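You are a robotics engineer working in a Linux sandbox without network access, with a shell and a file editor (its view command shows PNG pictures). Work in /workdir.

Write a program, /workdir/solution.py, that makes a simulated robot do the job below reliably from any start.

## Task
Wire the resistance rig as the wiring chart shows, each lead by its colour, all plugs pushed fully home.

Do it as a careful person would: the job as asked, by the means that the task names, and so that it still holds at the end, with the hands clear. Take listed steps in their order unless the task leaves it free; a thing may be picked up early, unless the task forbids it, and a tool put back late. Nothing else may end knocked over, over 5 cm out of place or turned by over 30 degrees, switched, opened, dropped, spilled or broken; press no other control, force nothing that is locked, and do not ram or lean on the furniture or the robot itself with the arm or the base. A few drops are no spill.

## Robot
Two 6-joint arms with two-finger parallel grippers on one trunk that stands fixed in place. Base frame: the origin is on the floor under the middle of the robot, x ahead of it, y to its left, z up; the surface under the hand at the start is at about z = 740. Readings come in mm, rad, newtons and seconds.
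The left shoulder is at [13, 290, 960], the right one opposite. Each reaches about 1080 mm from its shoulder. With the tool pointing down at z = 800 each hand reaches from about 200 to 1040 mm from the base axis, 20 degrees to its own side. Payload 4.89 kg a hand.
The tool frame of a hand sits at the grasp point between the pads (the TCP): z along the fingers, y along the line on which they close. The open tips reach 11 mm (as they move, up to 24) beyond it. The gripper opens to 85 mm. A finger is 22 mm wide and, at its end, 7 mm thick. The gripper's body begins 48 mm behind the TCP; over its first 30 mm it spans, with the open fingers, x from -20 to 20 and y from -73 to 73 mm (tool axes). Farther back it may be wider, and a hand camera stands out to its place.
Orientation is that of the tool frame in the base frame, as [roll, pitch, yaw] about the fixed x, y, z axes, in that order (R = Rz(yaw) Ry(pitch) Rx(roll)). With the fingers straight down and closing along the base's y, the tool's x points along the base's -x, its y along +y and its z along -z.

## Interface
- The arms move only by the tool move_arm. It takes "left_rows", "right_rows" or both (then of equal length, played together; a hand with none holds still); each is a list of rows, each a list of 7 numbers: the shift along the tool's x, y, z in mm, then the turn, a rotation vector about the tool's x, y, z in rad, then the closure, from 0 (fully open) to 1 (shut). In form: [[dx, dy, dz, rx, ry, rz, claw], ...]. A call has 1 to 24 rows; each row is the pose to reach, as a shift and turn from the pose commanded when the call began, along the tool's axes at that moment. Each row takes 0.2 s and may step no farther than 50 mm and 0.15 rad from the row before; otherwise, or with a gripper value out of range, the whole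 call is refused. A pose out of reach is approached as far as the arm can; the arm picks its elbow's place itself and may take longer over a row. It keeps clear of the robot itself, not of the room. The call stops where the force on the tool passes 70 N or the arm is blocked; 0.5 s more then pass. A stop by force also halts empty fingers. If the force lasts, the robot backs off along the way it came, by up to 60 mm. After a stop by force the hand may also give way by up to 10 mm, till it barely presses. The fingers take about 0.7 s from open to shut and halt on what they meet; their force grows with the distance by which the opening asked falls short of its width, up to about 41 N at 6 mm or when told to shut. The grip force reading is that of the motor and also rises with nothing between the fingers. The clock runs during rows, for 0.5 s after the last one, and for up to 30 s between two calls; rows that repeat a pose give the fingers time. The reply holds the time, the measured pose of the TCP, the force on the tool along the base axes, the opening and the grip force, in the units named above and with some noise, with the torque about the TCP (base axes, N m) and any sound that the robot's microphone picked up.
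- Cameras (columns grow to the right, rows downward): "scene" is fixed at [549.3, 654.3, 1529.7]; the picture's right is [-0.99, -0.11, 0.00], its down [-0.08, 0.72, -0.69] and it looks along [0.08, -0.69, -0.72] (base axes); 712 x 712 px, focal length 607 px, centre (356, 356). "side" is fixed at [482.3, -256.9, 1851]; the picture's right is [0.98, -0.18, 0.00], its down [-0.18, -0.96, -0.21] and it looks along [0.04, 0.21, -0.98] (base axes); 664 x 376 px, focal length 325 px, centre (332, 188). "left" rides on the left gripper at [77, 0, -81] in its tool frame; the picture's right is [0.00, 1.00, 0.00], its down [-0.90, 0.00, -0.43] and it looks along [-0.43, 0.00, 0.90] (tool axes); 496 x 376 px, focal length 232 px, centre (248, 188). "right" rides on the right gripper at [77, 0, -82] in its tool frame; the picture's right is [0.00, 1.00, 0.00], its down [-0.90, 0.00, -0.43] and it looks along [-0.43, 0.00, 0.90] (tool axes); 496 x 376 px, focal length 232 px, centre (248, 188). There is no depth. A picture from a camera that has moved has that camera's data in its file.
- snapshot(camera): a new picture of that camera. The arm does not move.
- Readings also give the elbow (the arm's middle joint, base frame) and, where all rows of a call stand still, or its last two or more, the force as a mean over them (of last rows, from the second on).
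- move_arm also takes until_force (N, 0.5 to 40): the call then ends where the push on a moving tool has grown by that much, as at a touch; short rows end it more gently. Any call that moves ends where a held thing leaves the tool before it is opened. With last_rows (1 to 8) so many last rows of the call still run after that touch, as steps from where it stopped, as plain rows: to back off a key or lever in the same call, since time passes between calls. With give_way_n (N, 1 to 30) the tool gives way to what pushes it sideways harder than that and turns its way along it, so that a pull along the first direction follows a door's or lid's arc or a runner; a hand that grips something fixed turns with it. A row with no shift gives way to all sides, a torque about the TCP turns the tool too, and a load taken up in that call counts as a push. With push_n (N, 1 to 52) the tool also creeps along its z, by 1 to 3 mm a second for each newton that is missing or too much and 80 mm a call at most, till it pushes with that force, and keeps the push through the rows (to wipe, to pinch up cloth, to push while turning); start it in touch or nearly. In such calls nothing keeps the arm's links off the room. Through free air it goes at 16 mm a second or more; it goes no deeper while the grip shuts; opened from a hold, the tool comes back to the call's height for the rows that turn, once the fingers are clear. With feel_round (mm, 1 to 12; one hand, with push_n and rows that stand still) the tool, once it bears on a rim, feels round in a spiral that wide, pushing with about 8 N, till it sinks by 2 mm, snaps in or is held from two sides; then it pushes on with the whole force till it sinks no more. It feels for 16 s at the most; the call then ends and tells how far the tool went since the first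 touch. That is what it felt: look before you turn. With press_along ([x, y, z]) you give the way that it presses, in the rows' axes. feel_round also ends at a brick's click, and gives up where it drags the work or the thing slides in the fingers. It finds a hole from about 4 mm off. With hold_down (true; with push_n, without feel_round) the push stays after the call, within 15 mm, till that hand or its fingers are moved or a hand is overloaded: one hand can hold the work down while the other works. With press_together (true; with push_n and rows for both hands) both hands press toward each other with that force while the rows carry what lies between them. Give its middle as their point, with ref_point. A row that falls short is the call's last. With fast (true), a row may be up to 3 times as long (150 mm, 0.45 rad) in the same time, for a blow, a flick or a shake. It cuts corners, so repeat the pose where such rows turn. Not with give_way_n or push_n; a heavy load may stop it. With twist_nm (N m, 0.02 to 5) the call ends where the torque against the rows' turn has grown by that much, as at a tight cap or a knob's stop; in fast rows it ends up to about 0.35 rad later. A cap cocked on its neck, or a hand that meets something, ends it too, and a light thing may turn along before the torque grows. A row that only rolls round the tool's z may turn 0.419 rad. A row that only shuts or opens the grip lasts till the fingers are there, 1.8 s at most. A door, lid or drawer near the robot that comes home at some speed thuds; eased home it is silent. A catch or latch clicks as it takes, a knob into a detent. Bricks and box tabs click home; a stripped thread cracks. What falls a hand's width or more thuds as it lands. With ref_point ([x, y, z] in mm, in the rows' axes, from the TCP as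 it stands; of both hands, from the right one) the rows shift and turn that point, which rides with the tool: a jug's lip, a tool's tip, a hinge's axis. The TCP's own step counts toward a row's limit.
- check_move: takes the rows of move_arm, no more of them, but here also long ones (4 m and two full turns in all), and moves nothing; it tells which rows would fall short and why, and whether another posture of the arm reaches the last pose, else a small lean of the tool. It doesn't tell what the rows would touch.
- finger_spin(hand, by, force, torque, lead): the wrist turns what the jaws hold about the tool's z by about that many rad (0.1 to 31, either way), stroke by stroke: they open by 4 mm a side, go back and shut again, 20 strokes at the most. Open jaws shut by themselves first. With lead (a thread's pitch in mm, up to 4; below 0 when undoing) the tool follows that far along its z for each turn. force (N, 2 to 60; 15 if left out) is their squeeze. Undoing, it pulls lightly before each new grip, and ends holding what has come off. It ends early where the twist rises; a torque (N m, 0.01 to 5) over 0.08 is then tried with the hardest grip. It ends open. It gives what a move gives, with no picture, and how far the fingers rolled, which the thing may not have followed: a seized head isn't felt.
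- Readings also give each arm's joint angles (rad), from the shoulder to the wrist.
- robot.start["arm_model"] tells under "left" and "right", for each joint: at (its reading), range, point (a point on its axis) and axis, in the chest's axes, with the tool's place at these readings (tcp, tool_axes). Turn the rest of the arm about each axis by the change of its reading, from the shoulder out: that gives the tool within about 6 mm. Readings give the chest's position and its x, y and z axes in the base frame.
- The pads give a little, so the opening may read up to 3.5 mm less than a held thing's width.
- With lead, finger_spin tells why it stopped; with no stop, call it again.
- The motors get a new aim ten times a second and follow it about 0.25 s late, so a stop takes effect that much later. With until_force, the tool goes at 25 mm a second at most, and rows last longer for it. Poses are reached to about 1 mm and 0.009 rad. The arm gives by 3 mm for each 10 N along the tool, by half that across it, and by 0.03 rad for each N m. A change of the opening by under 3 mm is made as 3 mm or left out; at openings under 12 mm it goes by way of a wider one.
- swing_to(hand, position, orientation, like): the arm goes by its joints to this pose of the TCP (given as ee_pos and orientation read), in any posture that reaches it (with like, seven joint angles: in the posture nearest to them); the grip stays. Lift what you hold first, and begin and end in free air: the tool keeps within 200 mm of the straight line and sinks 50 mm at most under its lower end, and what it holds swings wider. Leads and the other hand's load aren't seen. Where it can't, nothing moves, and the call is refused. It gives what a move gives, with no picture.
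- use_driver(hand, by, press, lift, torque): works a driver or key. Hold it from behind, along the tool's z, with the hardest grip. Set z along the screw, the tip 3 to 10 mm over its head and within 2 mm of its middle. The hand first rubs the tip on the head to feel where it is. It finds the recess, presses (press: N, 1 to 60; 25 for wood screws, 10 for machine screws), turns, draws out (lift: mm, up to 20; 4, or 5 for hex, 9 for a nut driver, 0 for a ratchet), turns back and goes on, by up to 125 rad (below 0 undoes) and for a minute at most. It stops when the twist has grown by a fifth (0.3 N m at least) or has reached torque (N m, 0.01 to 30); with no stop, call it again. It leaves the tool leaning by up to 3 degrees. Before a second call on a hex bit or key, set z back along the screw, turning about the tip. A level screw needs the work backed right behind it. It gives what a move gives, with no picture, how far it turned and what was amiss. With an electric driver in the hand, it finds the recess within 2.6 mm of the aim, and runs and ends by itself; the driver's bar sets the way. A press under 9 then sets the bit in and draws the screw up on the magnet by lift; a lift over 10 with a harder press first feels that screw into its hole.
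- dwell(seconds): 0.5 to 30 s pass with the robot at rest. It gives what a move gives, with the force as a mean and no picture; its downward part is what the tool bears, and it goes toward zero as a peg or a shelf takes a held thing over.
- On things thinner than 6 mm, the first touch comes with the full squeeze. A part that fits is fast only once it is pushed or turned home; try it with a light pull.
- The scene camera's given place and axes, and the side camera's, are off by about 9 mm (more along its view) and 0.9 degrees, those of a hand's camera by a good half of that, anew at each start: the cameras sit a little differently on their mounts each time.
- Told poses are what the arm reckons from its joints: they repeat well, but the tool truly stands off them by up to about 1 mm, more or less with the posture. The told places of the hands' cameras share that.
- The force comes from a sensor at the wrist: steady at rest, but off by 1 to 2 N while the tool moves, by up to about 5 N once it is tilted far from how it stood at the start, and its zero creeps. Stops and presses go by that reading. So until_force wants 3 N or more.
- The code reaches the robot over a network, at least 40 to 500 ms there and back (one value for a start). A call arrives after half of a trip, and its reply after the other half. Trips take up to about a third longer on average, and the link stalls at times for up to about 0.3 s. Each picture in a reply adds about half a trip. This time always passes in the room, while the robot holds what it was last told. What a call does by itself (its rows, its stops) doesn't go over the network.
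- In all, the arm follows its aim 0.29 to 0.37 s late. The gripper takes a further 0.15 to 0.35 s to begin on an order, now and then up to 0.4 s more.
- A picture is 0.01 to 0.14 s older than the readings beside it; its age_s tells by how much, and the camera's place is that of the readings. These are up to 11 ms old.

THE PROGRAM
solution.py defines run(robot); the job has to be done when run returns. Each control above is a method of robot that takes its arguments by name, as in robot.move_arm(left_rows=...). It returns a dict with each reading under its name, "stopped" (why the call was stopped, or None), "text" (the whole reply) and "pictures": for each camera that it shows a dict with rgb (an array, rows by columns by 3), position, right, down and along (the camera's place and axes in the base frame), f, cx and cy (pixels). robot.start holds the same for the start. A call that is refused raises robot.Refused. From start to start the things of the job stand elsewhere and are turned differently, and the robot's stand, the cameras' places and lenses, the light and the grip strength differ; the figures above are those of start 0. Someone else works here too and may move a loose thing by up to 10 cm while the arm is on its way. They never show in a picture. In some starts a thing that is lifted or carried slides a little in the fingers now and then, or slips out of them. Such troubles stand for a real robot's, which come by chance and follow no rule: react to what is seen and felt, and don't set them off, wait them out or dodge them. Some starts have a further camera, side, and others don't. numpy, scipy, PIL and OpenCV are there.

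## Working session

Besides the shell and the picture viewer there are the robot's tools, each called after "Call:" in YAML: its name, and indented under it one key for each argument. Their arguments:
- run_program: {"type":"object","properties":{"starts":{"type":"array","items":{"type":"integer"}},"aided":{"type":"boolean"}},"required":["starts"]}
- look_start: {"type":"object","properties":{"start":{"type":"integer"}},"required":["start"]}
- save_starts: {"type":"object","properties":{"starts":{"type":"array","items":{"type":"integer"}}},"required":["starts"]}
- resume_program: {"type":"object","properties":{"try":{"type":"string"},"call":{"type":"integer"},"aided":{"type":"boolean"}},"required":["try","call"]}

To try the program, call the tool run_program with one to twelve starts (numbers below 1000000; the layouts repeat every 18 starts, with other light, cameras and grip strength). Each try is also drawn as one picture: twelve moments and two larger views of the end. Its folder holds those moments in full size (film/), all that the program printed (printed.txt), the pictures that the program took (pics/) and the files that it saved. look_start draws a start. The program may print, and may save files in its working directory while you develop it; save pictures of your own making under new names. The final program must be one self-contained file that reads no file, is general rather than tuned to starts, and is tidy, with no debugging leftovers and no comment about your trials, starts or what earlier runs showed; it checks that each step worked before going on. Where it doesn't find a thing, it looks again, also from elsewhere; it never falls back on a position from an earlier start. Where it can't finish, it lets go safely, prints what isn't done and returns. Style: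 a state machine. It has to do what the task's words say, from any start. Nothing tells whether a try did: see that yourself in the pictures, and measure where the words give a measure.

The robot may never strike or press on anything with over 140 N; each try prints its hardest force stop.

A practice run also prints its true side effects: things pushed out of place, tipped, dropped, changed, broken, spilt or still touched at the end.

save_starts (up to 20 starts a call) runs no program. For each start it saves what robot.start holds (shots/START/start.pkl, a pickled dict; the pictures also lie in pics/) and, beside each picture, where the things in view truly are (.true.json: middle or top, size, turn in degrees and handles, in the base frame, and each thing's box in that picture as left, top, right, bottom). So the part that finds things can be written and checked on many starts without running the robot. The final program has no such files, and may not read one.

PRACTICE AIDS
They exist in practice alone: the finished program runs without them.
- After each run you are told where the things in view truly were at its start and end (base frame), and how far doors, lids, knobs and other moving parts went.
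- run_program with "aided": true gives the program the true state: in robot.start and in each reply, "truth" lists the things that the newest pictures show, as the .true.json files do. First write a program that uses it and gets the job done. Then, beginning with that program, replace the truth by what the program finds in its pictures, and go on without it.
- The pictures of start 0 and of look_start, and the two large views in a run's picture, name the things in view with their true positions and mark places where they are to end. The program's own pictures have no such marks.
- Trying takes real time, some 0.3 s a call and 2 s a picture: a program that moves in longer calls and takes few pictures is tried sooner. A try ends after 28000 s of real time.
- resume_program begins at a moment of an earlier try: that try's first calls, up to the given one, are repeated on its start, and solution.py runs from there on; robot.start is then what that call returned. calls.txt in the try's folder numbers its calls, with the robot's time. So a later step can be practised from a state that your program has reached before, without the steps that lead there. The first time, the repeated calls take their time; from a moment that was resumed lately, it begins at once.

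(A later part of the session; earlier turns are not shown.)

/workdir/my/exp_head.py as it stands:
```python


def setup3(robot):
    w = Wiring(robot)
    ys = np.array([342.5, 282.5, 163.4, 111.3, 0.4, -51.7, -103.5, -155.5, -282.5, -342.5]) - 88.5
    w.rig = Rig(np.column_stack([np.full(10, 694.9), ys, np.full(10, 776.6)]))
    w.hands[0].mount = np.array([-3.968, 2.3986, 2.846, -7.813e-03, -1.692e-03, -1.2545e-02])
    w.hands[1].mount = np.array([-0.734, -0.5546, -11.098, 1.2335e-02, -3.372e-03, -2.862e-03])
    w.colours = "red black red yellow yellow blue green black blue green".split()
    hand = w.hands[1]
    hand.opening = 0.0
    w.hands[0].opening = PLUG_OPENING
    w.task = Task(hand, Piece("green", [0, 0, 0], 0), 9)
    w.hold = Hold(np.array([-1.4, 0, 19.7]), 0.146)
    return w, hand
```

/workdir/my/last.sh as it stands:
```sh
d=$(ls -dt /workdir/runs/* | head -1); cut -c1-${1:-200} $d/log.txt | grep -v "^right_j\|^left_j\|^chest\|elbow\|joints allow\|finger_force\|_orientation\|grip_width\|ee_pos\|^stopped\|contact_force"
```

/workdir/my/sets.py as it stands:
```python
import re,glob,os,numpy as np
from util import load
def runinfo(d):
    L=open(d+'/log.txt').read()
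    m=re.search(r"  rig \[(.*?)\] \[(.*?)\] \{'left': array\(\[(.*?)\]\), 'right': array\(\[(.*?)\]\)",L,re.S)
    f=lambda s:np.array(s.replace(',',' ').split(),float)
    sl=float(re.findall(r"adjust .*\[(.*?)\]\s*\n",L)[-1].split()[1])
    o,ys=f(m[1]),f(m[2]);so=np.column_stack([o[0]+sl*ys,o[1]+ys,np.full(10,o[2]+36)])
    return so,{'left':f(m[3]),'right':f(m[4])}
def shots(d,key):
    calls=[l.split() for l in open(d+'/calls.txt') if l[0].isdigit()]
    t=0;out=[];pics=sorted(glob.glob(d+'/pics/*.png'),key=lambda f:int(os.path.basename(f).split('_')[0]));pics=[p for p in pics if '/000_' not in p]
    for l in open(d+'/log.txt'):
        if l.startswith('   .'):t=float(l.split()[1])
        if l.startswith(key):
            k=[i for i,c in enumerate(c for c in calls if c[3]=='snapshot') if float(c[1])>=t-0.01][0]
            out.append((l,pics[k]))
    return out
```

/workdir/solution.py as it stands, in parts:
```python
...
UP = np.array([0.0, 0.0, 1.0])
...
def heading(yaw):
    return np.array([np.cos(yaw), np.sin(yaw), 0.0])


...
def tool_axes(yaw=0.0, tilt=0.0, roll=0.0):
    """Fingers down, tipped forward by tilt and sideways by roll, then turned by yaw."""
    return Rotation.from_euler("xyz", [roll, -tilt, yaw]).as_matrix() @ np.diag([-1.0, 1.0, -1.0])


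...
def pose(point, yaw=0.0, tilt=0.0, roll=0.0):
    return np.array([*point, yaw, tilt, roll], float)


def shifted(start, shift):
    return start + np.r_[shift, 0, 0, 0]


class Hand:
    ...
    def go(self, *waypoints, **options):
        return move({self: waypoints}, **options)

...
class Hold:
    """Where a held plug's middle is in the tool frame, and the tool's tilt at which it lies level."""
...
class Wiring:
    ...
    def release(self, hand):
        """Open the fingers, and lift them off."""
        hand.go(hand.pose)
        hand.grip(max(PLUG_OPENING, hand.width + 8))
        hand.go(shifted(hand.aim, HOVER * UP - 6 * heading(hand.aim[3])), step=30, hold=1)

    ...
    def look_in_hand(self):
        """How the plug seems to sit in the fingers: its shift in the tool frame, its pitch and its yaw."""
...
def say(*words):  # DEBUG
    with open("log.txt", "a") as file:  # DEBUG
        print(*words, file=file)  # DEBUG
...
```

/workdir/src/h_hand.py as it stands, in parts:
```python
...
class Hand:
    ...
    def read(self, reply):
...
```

```bash
cd /workdir; bash my/last.sh 260 | grep "RES\|standout\|push_n"
```

```text
   . 370.1 r to 663 -430 793|-0.00 0.26 err 11.4 -0.3 0.2|0.002 -0.004 F -10 1 -0 w 13.0 {'push_n': 20, 'press_along': [-0.9952005797834522, 0.0017484809726608422, 0.09784042524932508]}  heard: snap
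RES sweep 0.12 entry 5.3 pushed 6.3 False F [-3.3 -0.8  0.4] M [0.14 0.13 0.06] after 17.5 True tilt 0.033 F [-8.5 -0.3 -1.1] M [0.02 0.15 0.03]
  standout 9 right [1.1 0.3] 0.001 limit 1.9
   . 396.0 r to 666 -430 796|0.00 0.10 err 6.8 0.3 -0.8|-0.002 -0.001 F -12 1 5 w 12.2 {'push_n': 20, 'press_along': [-0.9754578014333337, -0.0023836739222634685, 0.2201735581796315]} 
RES sweep -0.08 entry 5.3 pushed 6.9 False F [0.5 0.4 2.7] M [-0.02  0.09  0.01] after 13.6 False tilt -0.048 F [-10.4  -0.2   4.1] M [-0.02  0.02  0.05]
  standout 9 right [5.7 0. ] 0.001 limit 1.9
RES   repush True
   . 432.6 r to 668 -430 799|0.00 0.03 err 1.1 0.2 1.2|0.002 -0.037 F -20 2 1 w 12.2 {'push_n': 22, 'give_way_n': 2, 'press_along': [-0.9993862950277657, -0.0015369194953100181, 0.034995302386757174]} 
RES give 0.12 entry 5.5 pushed 6.3 False F [-3.9  0.5  0.5] M [-0.05  0.    0.01] after 6.7 False tilt -0.166 F [-18.5   1.    0.7] M [-0.05 -0.16  0.06]
  standout 9 right [38.1  3.3] 1.0 limit 1.9
```

```bash
cd /workdir; cat > my/exp1.py <<'EOF'


def run(robot):
    w, hand = setup3(robot)
    inward = w.rig.inward
    mouth = w.rig.sockets[9]
    t0 = 0.226
    offset = np.array([-1.4, -0.8, 18.5])
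    tip = offset + 32 * tool_axes(tilt=t0).T @ heading(0)
    at = lambda d, t: pose(mouth + d * inward - tool_axes(w.rig.yaw, t) @ tip, w.rig.yaw, t)
    where = lambda: hand.pose[:3] + tool_axes(*hand.pose[3:]) @ tip - mouth
    hand.go(shifted(at(-20, t0), 15 * UP), at(-5, t0), step=20, hold=1)
    t = t0
    for c in (0, -0.03, -0.06, -0.09, -0.13, -0.2, 0, 0.03, 0.06, 0.09, 0.13, 0, -0.045, 0.045, 0):
        hand.snapped = False
        hand.go(at(3, t), at(3, t0 + c), step=3)
        t = t0 + c
        hand.go(at(30, t), step=2, until_force=24)
        say("RES", c, where().round(1), hand.snapped, "tilt err", round(hand.pose[4] - t, 3), hand.force.round(0), hand.width)
        if c == 0:
            w.hold = Hold(offset, t0)
            w.look_in_hand()
    w.release(hand)
EOF
cat src/*.py my/exp_head.py my/exp1.py > solution.py
```

```text
(no output)
```

Call:
resume_program:
  try: "009_start3"
  call: 148

```text
start 3: the program ran to its end; ended at 433 s after 38 calls; force stops 0; side effects: none; picture: runs/014_start3/film.png
truly, at the start (base frame, mm): red patch lead middle [486.0, -194.0, 743.0]; red banana plug middle [616.0, -146.0, 746.0], turned -89.0 degrees; red banana plug middle [618.0, -236.0, 746.0], turned -89.0 degrees; yellow patch lead middle [444.0, 272.0, 743.0]; yellow banana plug middle [582.0, 287.0, 746.0], turned -103.0 degrees; yellow banana plug middle [562.0, 199.0, 746.0], turned -103.0 degrees; black patch lead middle [458.0, -219.0, 742.0]; black banana plug middle [606.0, -110.0, 746.0], turned -89.0 degrees; black banana plug middle [611.0, -320.0, 746.0], turned -89.0 degrees; blue patch lead middle [486.0, -497.0, 743.0]; blue banana plug middle [614.0, -442.0, 746.0], turned -85.0 degrees; blue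 banana plug middle [621.0, -532.0, 746.0], turned -85.0 degrees; green patch lead middle [461.0, 137.0, 743.0]; green banana plug middle [600.0, 136.0, 746.0], turned -109.0 degrees; green banana plug middle [570.0, 51.0, 746.0], turned -109.0 degrees
truly, at the end (base frame, mm): red patch lead middle [484.0, -198.0, 743.0]; red banana plug middle [616.0, -146.0, 746.0], turned -89.0 degrees; red banana plug middle [615.0, -250.0, 747.0], turned -86.0 degrees; yellow patch lead middle [571.0, -41.0, 757.0]; yellow banana plug middle [684.0, -87.0, 776.0], turned -90.0 degrees; yellow banana plug middle [684.0, 24.0, 776.0], turned -90.0 degrees; black patch lead middle [459.0, -216.0, 742.0]; black banana plug middle [606.0, -110.0, 746.0], turned -89.0 degrees; black banana plug middle [614.0, -318.0, 747.0], turned -96.0 degrees; blue patch lead middle [590.0, -263.0, 760.0]; blue banana plug middle [684.0, -370.0, 776.0], turned -90.0 degrees; blue banana plug middle [684.0, -139.0, 776.0], turned -90.0 degrees; green patch lead middle [573.0, -325.0, 763.0]; green banana plug middle [684.0, -430.0, 776.0], turned 90.0 degrees; green banana plug middle [684.0, -191.0, 776.0], turned -90.0 degrees
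```

```bash
cd /workdir; bash my/last.sh 260 | grep "RES\|standout\|held"
```

```text
RES 0 [17.9 -0.1 -0.1] True tilt err -0.006 [-2.  1.  0.] 13.0
  held [-1.4 -0.8 18.5] 0.226 change [0.05 0.05 0.06 0.02 0.  ] misfit 0.0
RES -0.03 [18.  -0.  -0.2] True tilt err 0.001 [-3.  0.  1.] 13.0
RES -0.06 [11.2  0.  -0.6] False tilt err 0.002 [-3.  0. -0.] 13.0
RES -0.09 [6.8 0.3 0.3] False tilt err -0.007 [-2. -0.  0.] 13.0
RES -0.13 [ 7.  -0.1 -0.2] False tilt err 0.003 [-4.  1. -0.] 13.0
RES -0.2 [ 6.5  0.  -1.3] False tilt err 0.0 [-2.  0. -3.] 13.0
RES 0 [18.1 -0.1  0. ] True tilt err -0.007 [-3.  1. -2.] 12.2
  held [-1.4 -0.8 18.5] 0.226 change [0.85 0.21 0.08 0.02 0.  ] misfit 0.002
RES 0.03 [13.7  0.   0.3] False tilt err -0.008 [-2.  2. -0.] 12.2
RES 0.06 [11.4  0.1  0.7] False tilt err -0.007 [-1.  2.  1.] 12.2
RES 0.09 [11.4 -0.   2.7] False tilt err 0.021 [-1.  0.  3.] 12.2
RES 0.13 [ 7.4 -0.   2. ] False tilt err 0.002 [-1.  1.  2.] 12.2
RES 0 [16.3  0.1  0.7] True tilt err 0.011 [7. 2. 0.] 12.2
  held [-1.4 -0.8 18.5] 0.226 change [0.01 0.02 0.1  0.04 0.01] misfit 0.001
RES -0.045 [10.  -0.1 -0.7] False tilt err -0.006 [1. 2. 1.] 12.2
RES 0.045 [11.7 -0.1 -0.5] False tilt err -0.02 [-0.  1.  2.] 12.2
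RES 0 [17.8  0.  -0.4] True tilt err -0.005 [-3.  1.  2.] 12.2
  held [-1.4 -0.8 18.5] 0.226 change [-0.1  -0.02  0.05  0.02  0.01] misfit 0.0
```

```bash
cd /workdir; python3 my/stat.py 012 16 6 17 | cut -c1-400; ls runs/012_start16 | grep map | tr '\n' ' '
```

```text
012_start6 
1 lred0 L x-0.1 y-0.9 p+0.04 e8.1[-0.5 -0.1] P3.4T s0:0.9 
2 lred2 x+0.1 y-0.7 p+0.05 e8.9[-0.1 -0.3] P1.8T s2:1.1 
3 rblu8 L x+0.3 y-3.2 p+0.03 A 
4 lyel3 L x+0.4 y-0.8 p+0.04 e7.0[0. 0.1] P0.2T s3:1.1 
5 lyel- !carry 
6 lyel- !carry !approach 
8 lyel4 x-0.3 y-0.7 p+0.14 w-0.03 e1.6[0.1 0.4] e7.5[0.7 2.8] felt P-10.3F A 
9 lyel4 x-0.2 y-0.6 p+0.04 e0.2[0.5 -0.7] e11.0[0.4 0.8] felt P0.7T s4:2.0 PRESS s4:1.7 
10 rblu8 L x+0.2 y-2.9 p+0.04 A 
11 rblu8 L x+0.7 y-2.9 p+0.05 A 
12 rblu8 L x-0.2 y-3.0 p+0.03 e-1.1[0.6 0. ] e11.3[2. 0.6] felt P-0.6T s8:1.5 
13 lblu5 x-1.0 y-0.9 p+0.06 e6.4[0.7 0.4] e12.3[1.7 -1.1] felt P-0.5T s5:2.0 PRESS s5:1.9 
14 lgre6 L x-1.0 y-0.5 p+0.04 e5.4[0.9 0. ] e12.6[2.8 0.4] felt P3.0T s6:1.9 PRESS s6:2.2 PRESS s6:2.1 PRESS A 
15 rgre6 L x+0.2 y-3.1 p+0.04 A 
16 rgre9 L x+0.2 y-3.2 p+0.04 A 
17 rgre9 L x-0.0 y-2.9 p+0.04 e-1.1[0.5 -0.2] e11.6[2.5 0.8] felt P-1.0T s9:2.1 PRESS s9:2.3 PRESS s9:2.0 PRESS A 
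18 rgre9 L x-0.5 y-3.0 p+0.02 A 
19 rgre6 L x+0.3 y-3.1 p+0.04 A 
20 rgre9 L x+0.3 y-3.5 p+0.05 e-0.4[1. -0.1] e12.8[2.6 0.7] felt P1.0T s9:2.1 PRESS s9:2.5 PRESS s9:2.4 
21 rgre6 x-0.9 y-2.7 p+0.03 A 
22 rgre6 x-1.1 y-3.1 p+0.05 A 
23 rgre6 x-1.4 y-3.0 p+0.04 e5.0[1.1 0.8] e10.2[1.9 0.7] felt P-2.1T s6:1.2 
24 rbla7 L x+0.6 y-2.1 p+0.04 w+0.03 A 
25 rbla7 L x-0.5 y-2.1 p+0.10 w+0.04 A 
26 rbla7 L x-0.3 y-2.1 p+0.05 w+0.04 e-0.8[0. -0.5] e12.3[2.1 0.9] felt P0.3T s7:1.2 
27 lbla1 x-0.3 y-0.8 p+0.03 e7.2[-0.2 0.2] P1.3T s1:0.7 s0:0.4 s1:0.8 s2:1.2 s3:1.6 PRESS s3:1.0 s4:1.4 s5:1.6 s6:1.0 s7:1.3 s8:1.8 s9:2.1 PRESS s9:2.4 PRESS s9:2.3
012_start16 
1 lyel3 L x+0.2 y+0.9 p+0.02 e0.6[0. -0.2] e11.5[0. 1.2] felt P0.2T s3:0.6 
2 lyel4 x-0.3 y+1.0 p+0.03 e1.4[0.3 -0.7] e13.6[0.6 0.4] felt P1.6T s4:0.8 
3 rblu8 x+0.5 y+0.5 p+0.05 e7.9[0.1 -0.2] P0.4T s8:1.2 
4 rblu- !carry 
5 rblu- !carry !approach 
7 rblu- !carry 
8 rblu- !carry 
9 rblu5 x-0.5 y+1.2 p+0.01 w+0.03 m0.05 e9.3[1.1 0.3] P1.3T s5:0.7 
10 lred0 L x-0.2 y+0.9 p+0.07 e9.4[0.2 -0.2] P-0.6T s0:1.7 
11 lred- 
12 lred2 x-0.4 y+0.9 p+0.07 e8.9[-0.1 -0. ] P-0.3T s2:1.0 
13 lbla7 L x-0.8 y+0.8 p+0.04 e1.0[-0.2 0.2] e13.3[0.6 0.8] felt P1.4T s7:0.2 
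14 lbla- 
15 lbla- 
16 lbla1 x-0.5 y+1.2 p+0.08 e7.0[-0. 0.4] P-1.0T s1:1.2 
17 lgre6 L x-0.5 y+0.9 p+0.07 e1.2[0. -0.7] e13.2[0.2 1. ] felt P0.9T s6:0.6 
18 rgre9 x+0.1 y+0.5 p+0.08 e7.5[-0.1 -0.7] P0.0T s9:0.6 s0:1.4 s1:1.4 s2:1.2 s3:1.0 s4:0.7 s5:0.3 s6:0.6 s7:0.0 s8:1.7 s9:0.7
012_start17 
1 lyel3 L x+0.5 y+0.8 p-0.01 e1.6[0.3 0.1] e10.0[0.5 0.8] felt P1.3T s3:0.5 
2 lyel4 x+0.4 y+0.8 p+0.01 e7.4[0.6 0.4] P0.7T s4:0.7 
3 rblu8 L x-1.2 y-0.1 p+0.00 e7.7[-0.2 -1. ] P-0.7T s8:1.2 
4 rblu5 x-0.6 y+0.0 p+0.04 e9.6[-0.2 0.1] P0.3T s5:1.1 
5 rgre6 L x+0.0 y+0.1 p+0.04 e0.3[0.9 -0.6] e12.9[-0.2 0.6] felt P0.8T s6:1.1 
6 rgre- 
7 rgre- !approach 
9 rgre9 x-1.0 y+0.1 p+0.11 m0.15 e-0.4[-0.3 0.1] e5.6[0.2 2.6] felt A !approach 
11 rgre9 x-1.6 y+2.7 p+0.08 w+0.09 m0.09 e-1.2[0. -0.3] e5.3[0.2 2.2] felt A !approach 
13 rgre9 !carry !approach 
15 rgre- 
16 rgre9 x-0.3 y+0.4 p+0.09 e9.3[0.1 0.5] P-0.2T s9:0.9 
17 lbla1 L x+0.5 y+1.0 p+0.03 e1.3[-0. -0.3] e11.8[0.3 1. ] felt P1.2T s1:1.1 
18 rbla7 x-0.1 y-0.1 p+0.03 e0.4[-0.7 -0.2] e10.6[-0.3 1.5] felt P-4.9F A 
19 rbla7 x+0.1 y-0.2 p+0.04 e0.3[0.2 -0.2] e10.7[0.4 1.1] felt P0.4T s7:0.9 
20 rred2 !grasp 
21 rred- L 
22 lred0 L x+1.9 y+0.8 p-0.04 e8.6[-0.2 -1.7] P-4.4F A 
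23 lred0 L x-0.5 y+1.0 p+0.01 e6.9[-0.3 -0.9] P-0.8T s0:1.1 
24 lred2 x+0.4 y+0.9 p+0.04 e9.6[-0.1 0.4] P-0.2T s2:1.0 s0:1.1 s1:1.2 s2:0.9 s3:0.8 s4:0.5 s5:1.0 s6:1.5 s7:0.8 s8:1.8 PRESS s8:1.2 s9:1.0
map01.png map02.png map03.png map04.png map05.png map06.png map07.png map08.png map09.png map10.png map11.png map12.png map13.png map14.png map15.png map16.png map17.png map18.png 
```

```bash
cd /workdir; cat > my/t.py <<'EOF'
import sys;sys.path.insert(0,'my')
from sets import *
np.set_printoptions(precision=1,suppress=True,linewidth=200)
for d in sorted(glob.glob('runs/012_*')+glob.glob('runs/009_*')):
    so,mo=runinfo(d);L=open(d+'/log.txt').read();a=re.findall(r"adjust (\d+) \[(.*?)\] (\S+)",L)
    print(d[5:],so[[0,9],0],so[0,2].round(1),so[:,1].mean().round(1),(so[0,1]-so[9,1]).round(1),np.r_[mo['left'][:3],mo['left'][3:]*1000],np.r_[mo['right'][:3],mo['right'][3:]*1000],a[-1][0],a[-1][2])
EOF
python3 my/t.py; head -20 runs/012_start6/log.txt | cut -c1-200
```

```text
009_start0 [743.4 745. ] 776.8 -90.8 684.8 [ 2.3  1.  -3.4  3.4 -4.7 -1.5] [ 0.7  2.7 -0.9 -0.9 -0.9 -7.4] 51 0.066
009_start1 [845.5 845.5] 777.1 -41.8 684.6 [-2.  -4.1 -5.1 -3.6 -1.4  9. ] [-0.9  0.6  6.5 -7.2  1.  -8. ] 59 0.133
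009_start11 [793.6 794.6] 776.3 108.5 686.4 [-5.1 -3.3 -1.7  6.2 12.3  8.2] [ 2.8  1.2 -1.5 -5.2  5.1 -1.1] 56 0.074
009_start15 [895.2 896. ] 776.8 -41.6 684.2 [-2.3  1.4 -3.3 -1.2 -0.5 -3.9] [ 3.6  1.9  6.7 -3.5 -6.1 -0.6] 61 0.071
009_start3 [694.6 695.2] 776.6 -92.1 685.0 [ -4.    2.4   2.8  -7.8  -1.7 -12.5] [ -0.7  -0.6 -11.1  12.3  -3.4  -2.9] 60 0.063
009_start8 [895.4 896.2] 776.5 57.9 685.2 [-0.5 -2.1  6.2  1.9 -7.8 -3.8] [-6.1 -3.2 -0.1 11.9  3.3  3. ] 52 0.08
012_start10 [744.6 743.8] 776.6 109.0 686.0 [ 0.1 -3.4 -0.3 -1.1 -7.4  3. ] [ 1.3 -0.8  3.3 -1.1  2.6  1.9] 56 0.079
012_start12 [744.9 745.5] 775.9 -91.7 684.8 [  1.8   3.4   3.6 -14.1  -5.7   1.6] [-1.7 -0.4  0.5 -7.1  3.8  3.4] 50 0.037
012_start13 [845.6 844.8] 776.5 8.3 684.0 [ 2.5 -0.1 -0.8  0.9 17.7 16.9] [-2.1  3.2  8.8 -4.9  5.8  2.1] 49 0.094
012_start14 [745.3 745.9] 777.2 -41.8 684.4 [-5.1  0.3 -0.3 -5.5  1.5 -2.2] [ -3.1   2.3 -11.9   7.    0.9   4.6] 54 0.067
012_start16 [844.7 843.3] 776.9 109.4 685.6 [ 1.7 -5.   2.6  1.  -1.7  2.8] [-1.2  4.8 -7.5  1.6 -1.1 -2.5] 53 0.067
012_start17 [695.  694.4] 776.6 -40.9 686.6 [-1.5  1.  -9.4  6.2 -4.1  0. ] [-0.2 -0.2  3.  -9.   1.7  1.2] 59 0.064
012_start2 [796.5 794.1] 777.1 109.0 684.2 [-1.5  4.4 -4.9 -2.1 -2.8  4.5] [-0.2 -1.3  0.7  7.  -7.6 15.5] 56 0.125
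012_start4 [695.3 694.3] 776.6 10.0 685.0 [ 0.8 -0.8  9.4 -2.9  0.7 -3.9] [-4.6  5.8 -3.2 -1.7 -5.8  5. ] 48 0.08
012_start5 [794.1 794.5] 777.0 -41.0 685.4 [ -0.5  -2.8  -0.   -1.8 -12.5  -2. ] [  3.4  -1.3   8.1   3.2   5.7 -13.5] 60 0.065
012_start6 [694.4 696.6] 776.8 57.4 687.4 [-3.6 -6.3  7.5 -2.  18.6 -6.5] [-0.7 -0.6  6.2 -0.2 15.5  0.4] 57 0.14
012_start7 [745.4 745.6] 777.1 8.5 683.4 [ 0.8  8.3 -3.9 -1.3 -1.4 -6.1] [-2.3  1.   4.8  8.6 -5.6 -8. ] 49 0.104
012_start9 [743.9 744.7] 776.4 57.3 684.8 [  5.   -7.4   8.2  -1.3   1.9 -11.2] [-1.9 -0.9 10.1  2.6 -3.6 -3.5] 53 0.085
== survey None
   . 1.9 l to 580 200 960|0.00 0.65 err 0.2 0.5 0.1|-0.001 -0.001 F -1 1 1 w 21.6  
   . 1.9 r to 580 -200 960|-0.00 0.65 err 0.0 0.6 -0.1|0.004 -0.003 F 0 -0 -0 w 22.1  
   . 5.5 l to 634 383 870|-0.71 0.35 err 0.0 0.5 -0.2|-0.004 0.003 F -1 0 0 w 21.6  
   . 5.5 r to 629 -57 870|-0.71 0.35 err -0.8 0.4 0.0|0.001 -0.003 F 0 -1 -0 w 22.1  
   . 8.5 l to 648 282 865|-0.01 0.35 err -0.3 -0.1 0.3|-0.003 -0.001 F 0 2 1 w 21.6  
   . 8.5 r to 642 -158 865|-0.01 0.35 err -0.3 0.4 0.1|-0.004 -0.001 F 0 0 -0 w 22.1  
   . 10.9 l to 648 282 865|-0.01 0.35 err 0.0 0.2 0.3|0.001 -0.001 F -2 0 0 w 21.6  
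   . 10.9 r to 642 -158 865|-0.01 0.35 err 0.0 0.0 0.0|0.001 -0.003 F 0 -0 -1 w 22.1  
   . 13.8 l to 632 183 870|0.69 0.35 err -0.4 -0.2 0.9|-0.002 -0.001 F -0 1 1 w 21.6  
   . 13.8 r to 626 -257 870|0.69 0.35 err 0.0 0.5 0.4|-0.000 0.001 F 1 0 -0 w 22.1  
adjust 48 [4 4 4 4 5 6 7 5 5 4] 0.143 [ 6.956487e+02 -3.500000e-03  7.767490e+02]
adjust 56 [4 5 6 7 6 7 7 5 5 4] 0.137 [ 6.956926e+02 -3.300000e-03  7.768270e+02]
adjust 57 [4 5 6 7 6 7 8 5 5 4] 0.14 [ 6.956920e+02 -3.200000e-03  7.767865e+02]
  rig [695.5  60.7 740.8] [ 343.7  283.7  164.5  112.4    0.9  -51.4 -103.5 -155.9 -283.5 -343.7] {'left': array([-3.63980725e+00, -6.31896967e+00,  7.49390416e+00, -2.04717491e-03,
        1.85814964e-02, -6.54476876e-03]), 'right': array([-7.37959553e-01, -6.08081143e-01,  6.18016540e+00, -2.37738530e-04,
        1.55075453e-02,  3.80578692e-04])}
== read_chart None
   . 24.2 l to 795 61 991|0.00 0.95 err -0.4 0.1 0.3|-0.004 -0.004 F -1 2 1 w 21.6  
   . 24.2 r to 407 -420 1081|0.00 0.00 err 0.3 0.2 0.2|0.000 -0.000 F 0 -0 0 w 22.1  
```

```bash
cd /workdir; d=runs/012_start16; rm -f my/*.png; python3 - <<'EOF'
import cv2,numpy as np
d='runs/012_start16/'
ims=[cv2.imread(d+f'map{k:02d}.png')[:, 500:1100] for k in (3,4,5,6,7,8,9,10,18)]
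for i,k in zip(ims,(3,4,5,6,7,8,9,10,18)):pass
rows=[np.hstack(ims[i:i+3]) for i in (0,3,6)]
cv2.imwrite('my/a.png',cv2.resize(np.vstack(rows),None,fx=0.8,fy=0.8,interpolation=cv2.INTER_AREA))
EOF
python3 - <<'EOF'
import sys;sys.path.insert(0,'/workdir/my')
from sets import *;from util import *
S=[(l,f) for l,f in shots('/workdir/runs/012_start16','  standout') if l.split()[1]=='8']
print(S)
cv2.imwrite('/workdir/my/b.png',np.hstack([cv2.resize(cv2.imread(f)[40:260,130:370],None,fx=3,fy=3,interpolation=cv2.INTER_CUBIC) for l,f in S]))
EOF
```

```text
[('  standout 8 right [1.2 0.1] 0.0 limit 1.9\n', '/workdir/runs/012_start16/pics/096_right.png'), ('  standout 8 right [1.7 0.5] 0.001 limit 1.7\n', '/workdir/runs/012_start16/pics/377_right.png')]
```

View /workdir/my/a.png

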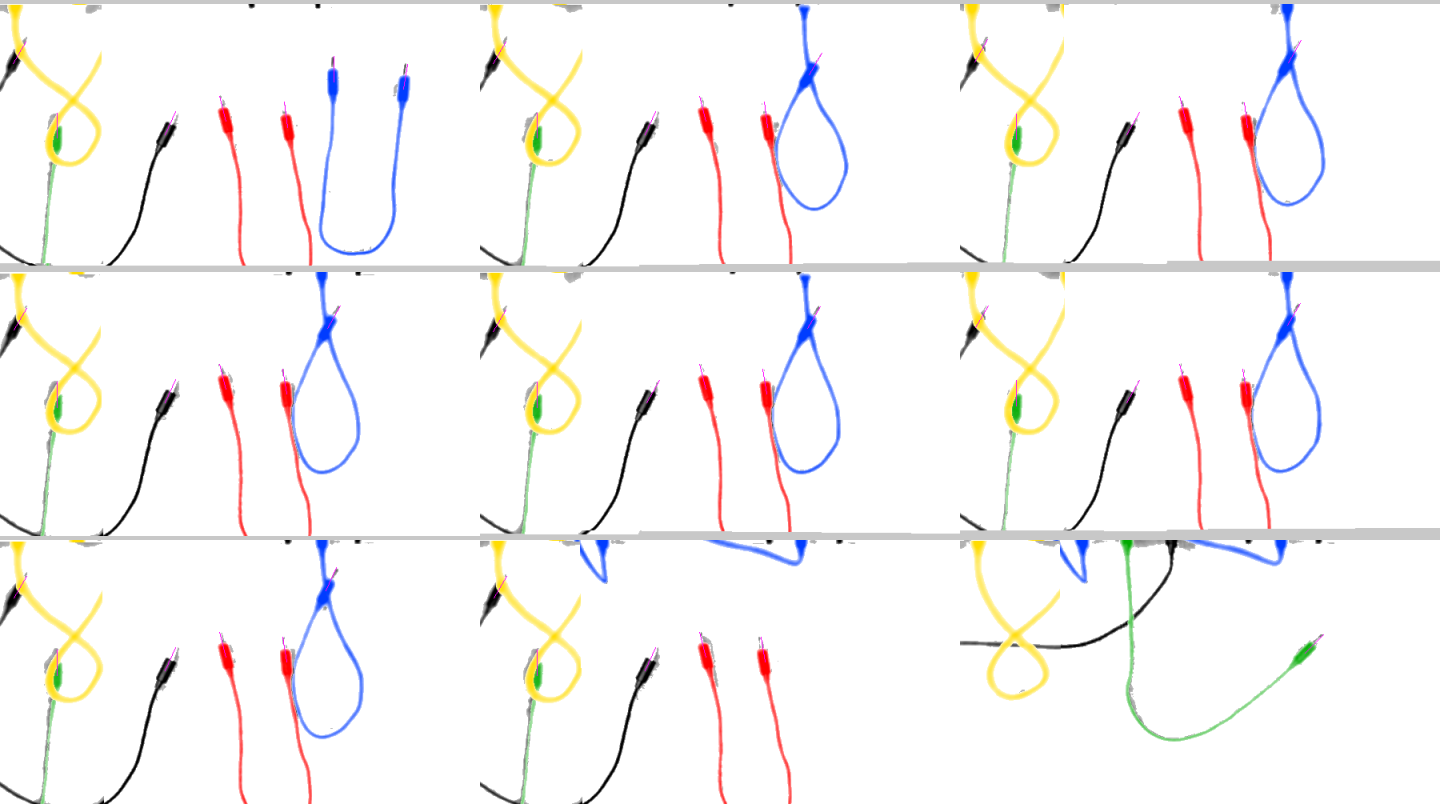

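View /workdir/my/b.png

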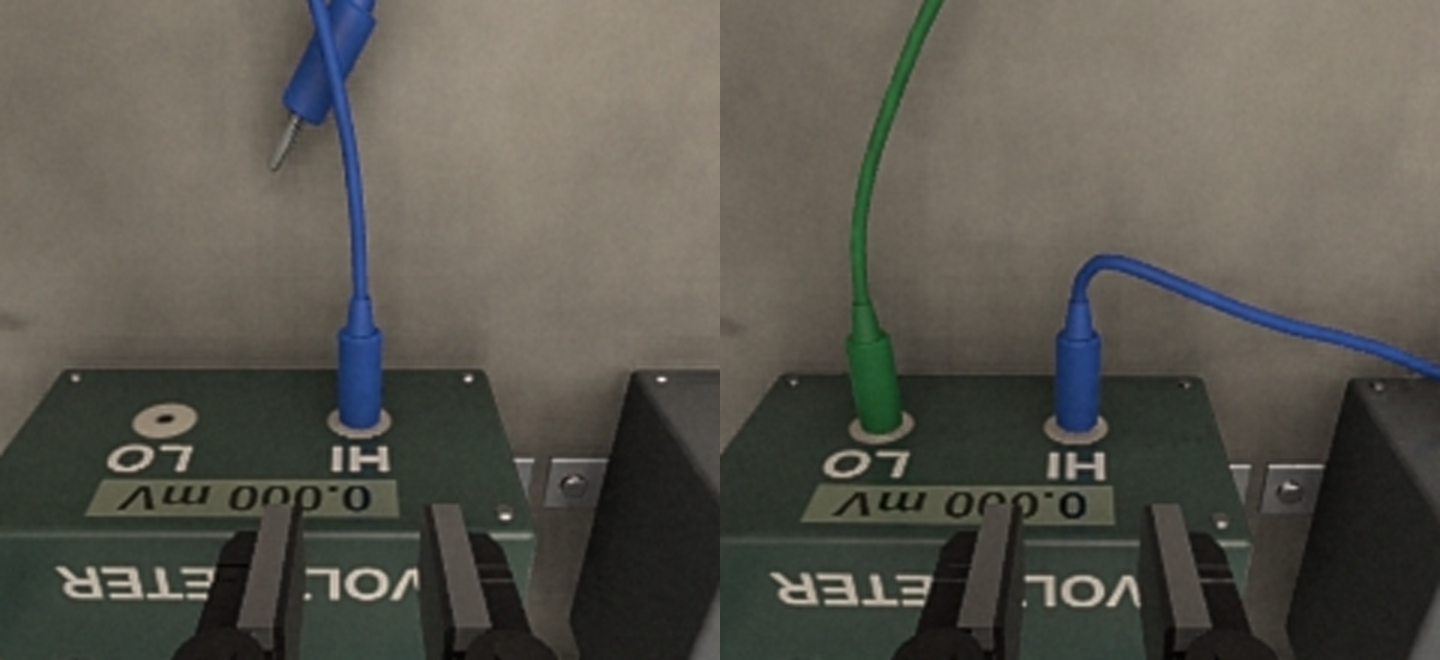

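```bash
cd /workdir; cat > my/maps.py <<'EOF'
import cv2,numpy as np,sys
# usage: maps.py cols scale run_start:round[:x0] ...
cols,sc=int(sys.argv[1]),float(sys.argv[2]);ims=[]
for a in sys.argv[3:]:
    p=a.split(':')
    for k in p[1].split(','):
        im=cv2.imread(f'/workdir/runs/{p[0]}/map{int(k):02d}.png')
        im=im[:,int(p[2]):int(p[2])+700] if len(p)>2 else im
        im=cv2.resize(im,None,fx=sc,fy=sc,interpolation=cv2.INTER_AREA);cv2.putText(im,p[0][4:]+' '+k,(3,im.shape[0]-8),0,0.5,(0,0,128));im[:,-2:]=90;im[-2:]=90;ims.append(im)
while len(ims)%cols:ims.append(np.zeros_like(ims[0]))
cv2.imwrite('/workdir/my/a.png',np.vstack([np.hstack(ims[i:i+cols]) for i in range(0,len(ims),cols)]))
EOF
python3 my/maps.py 3 0.7 012_start2:11,12,13,14,15,17:150 012_start6:4,5,8:200 012_start17:5,6,7,9,13,16:500
```

```text
(no output)
```

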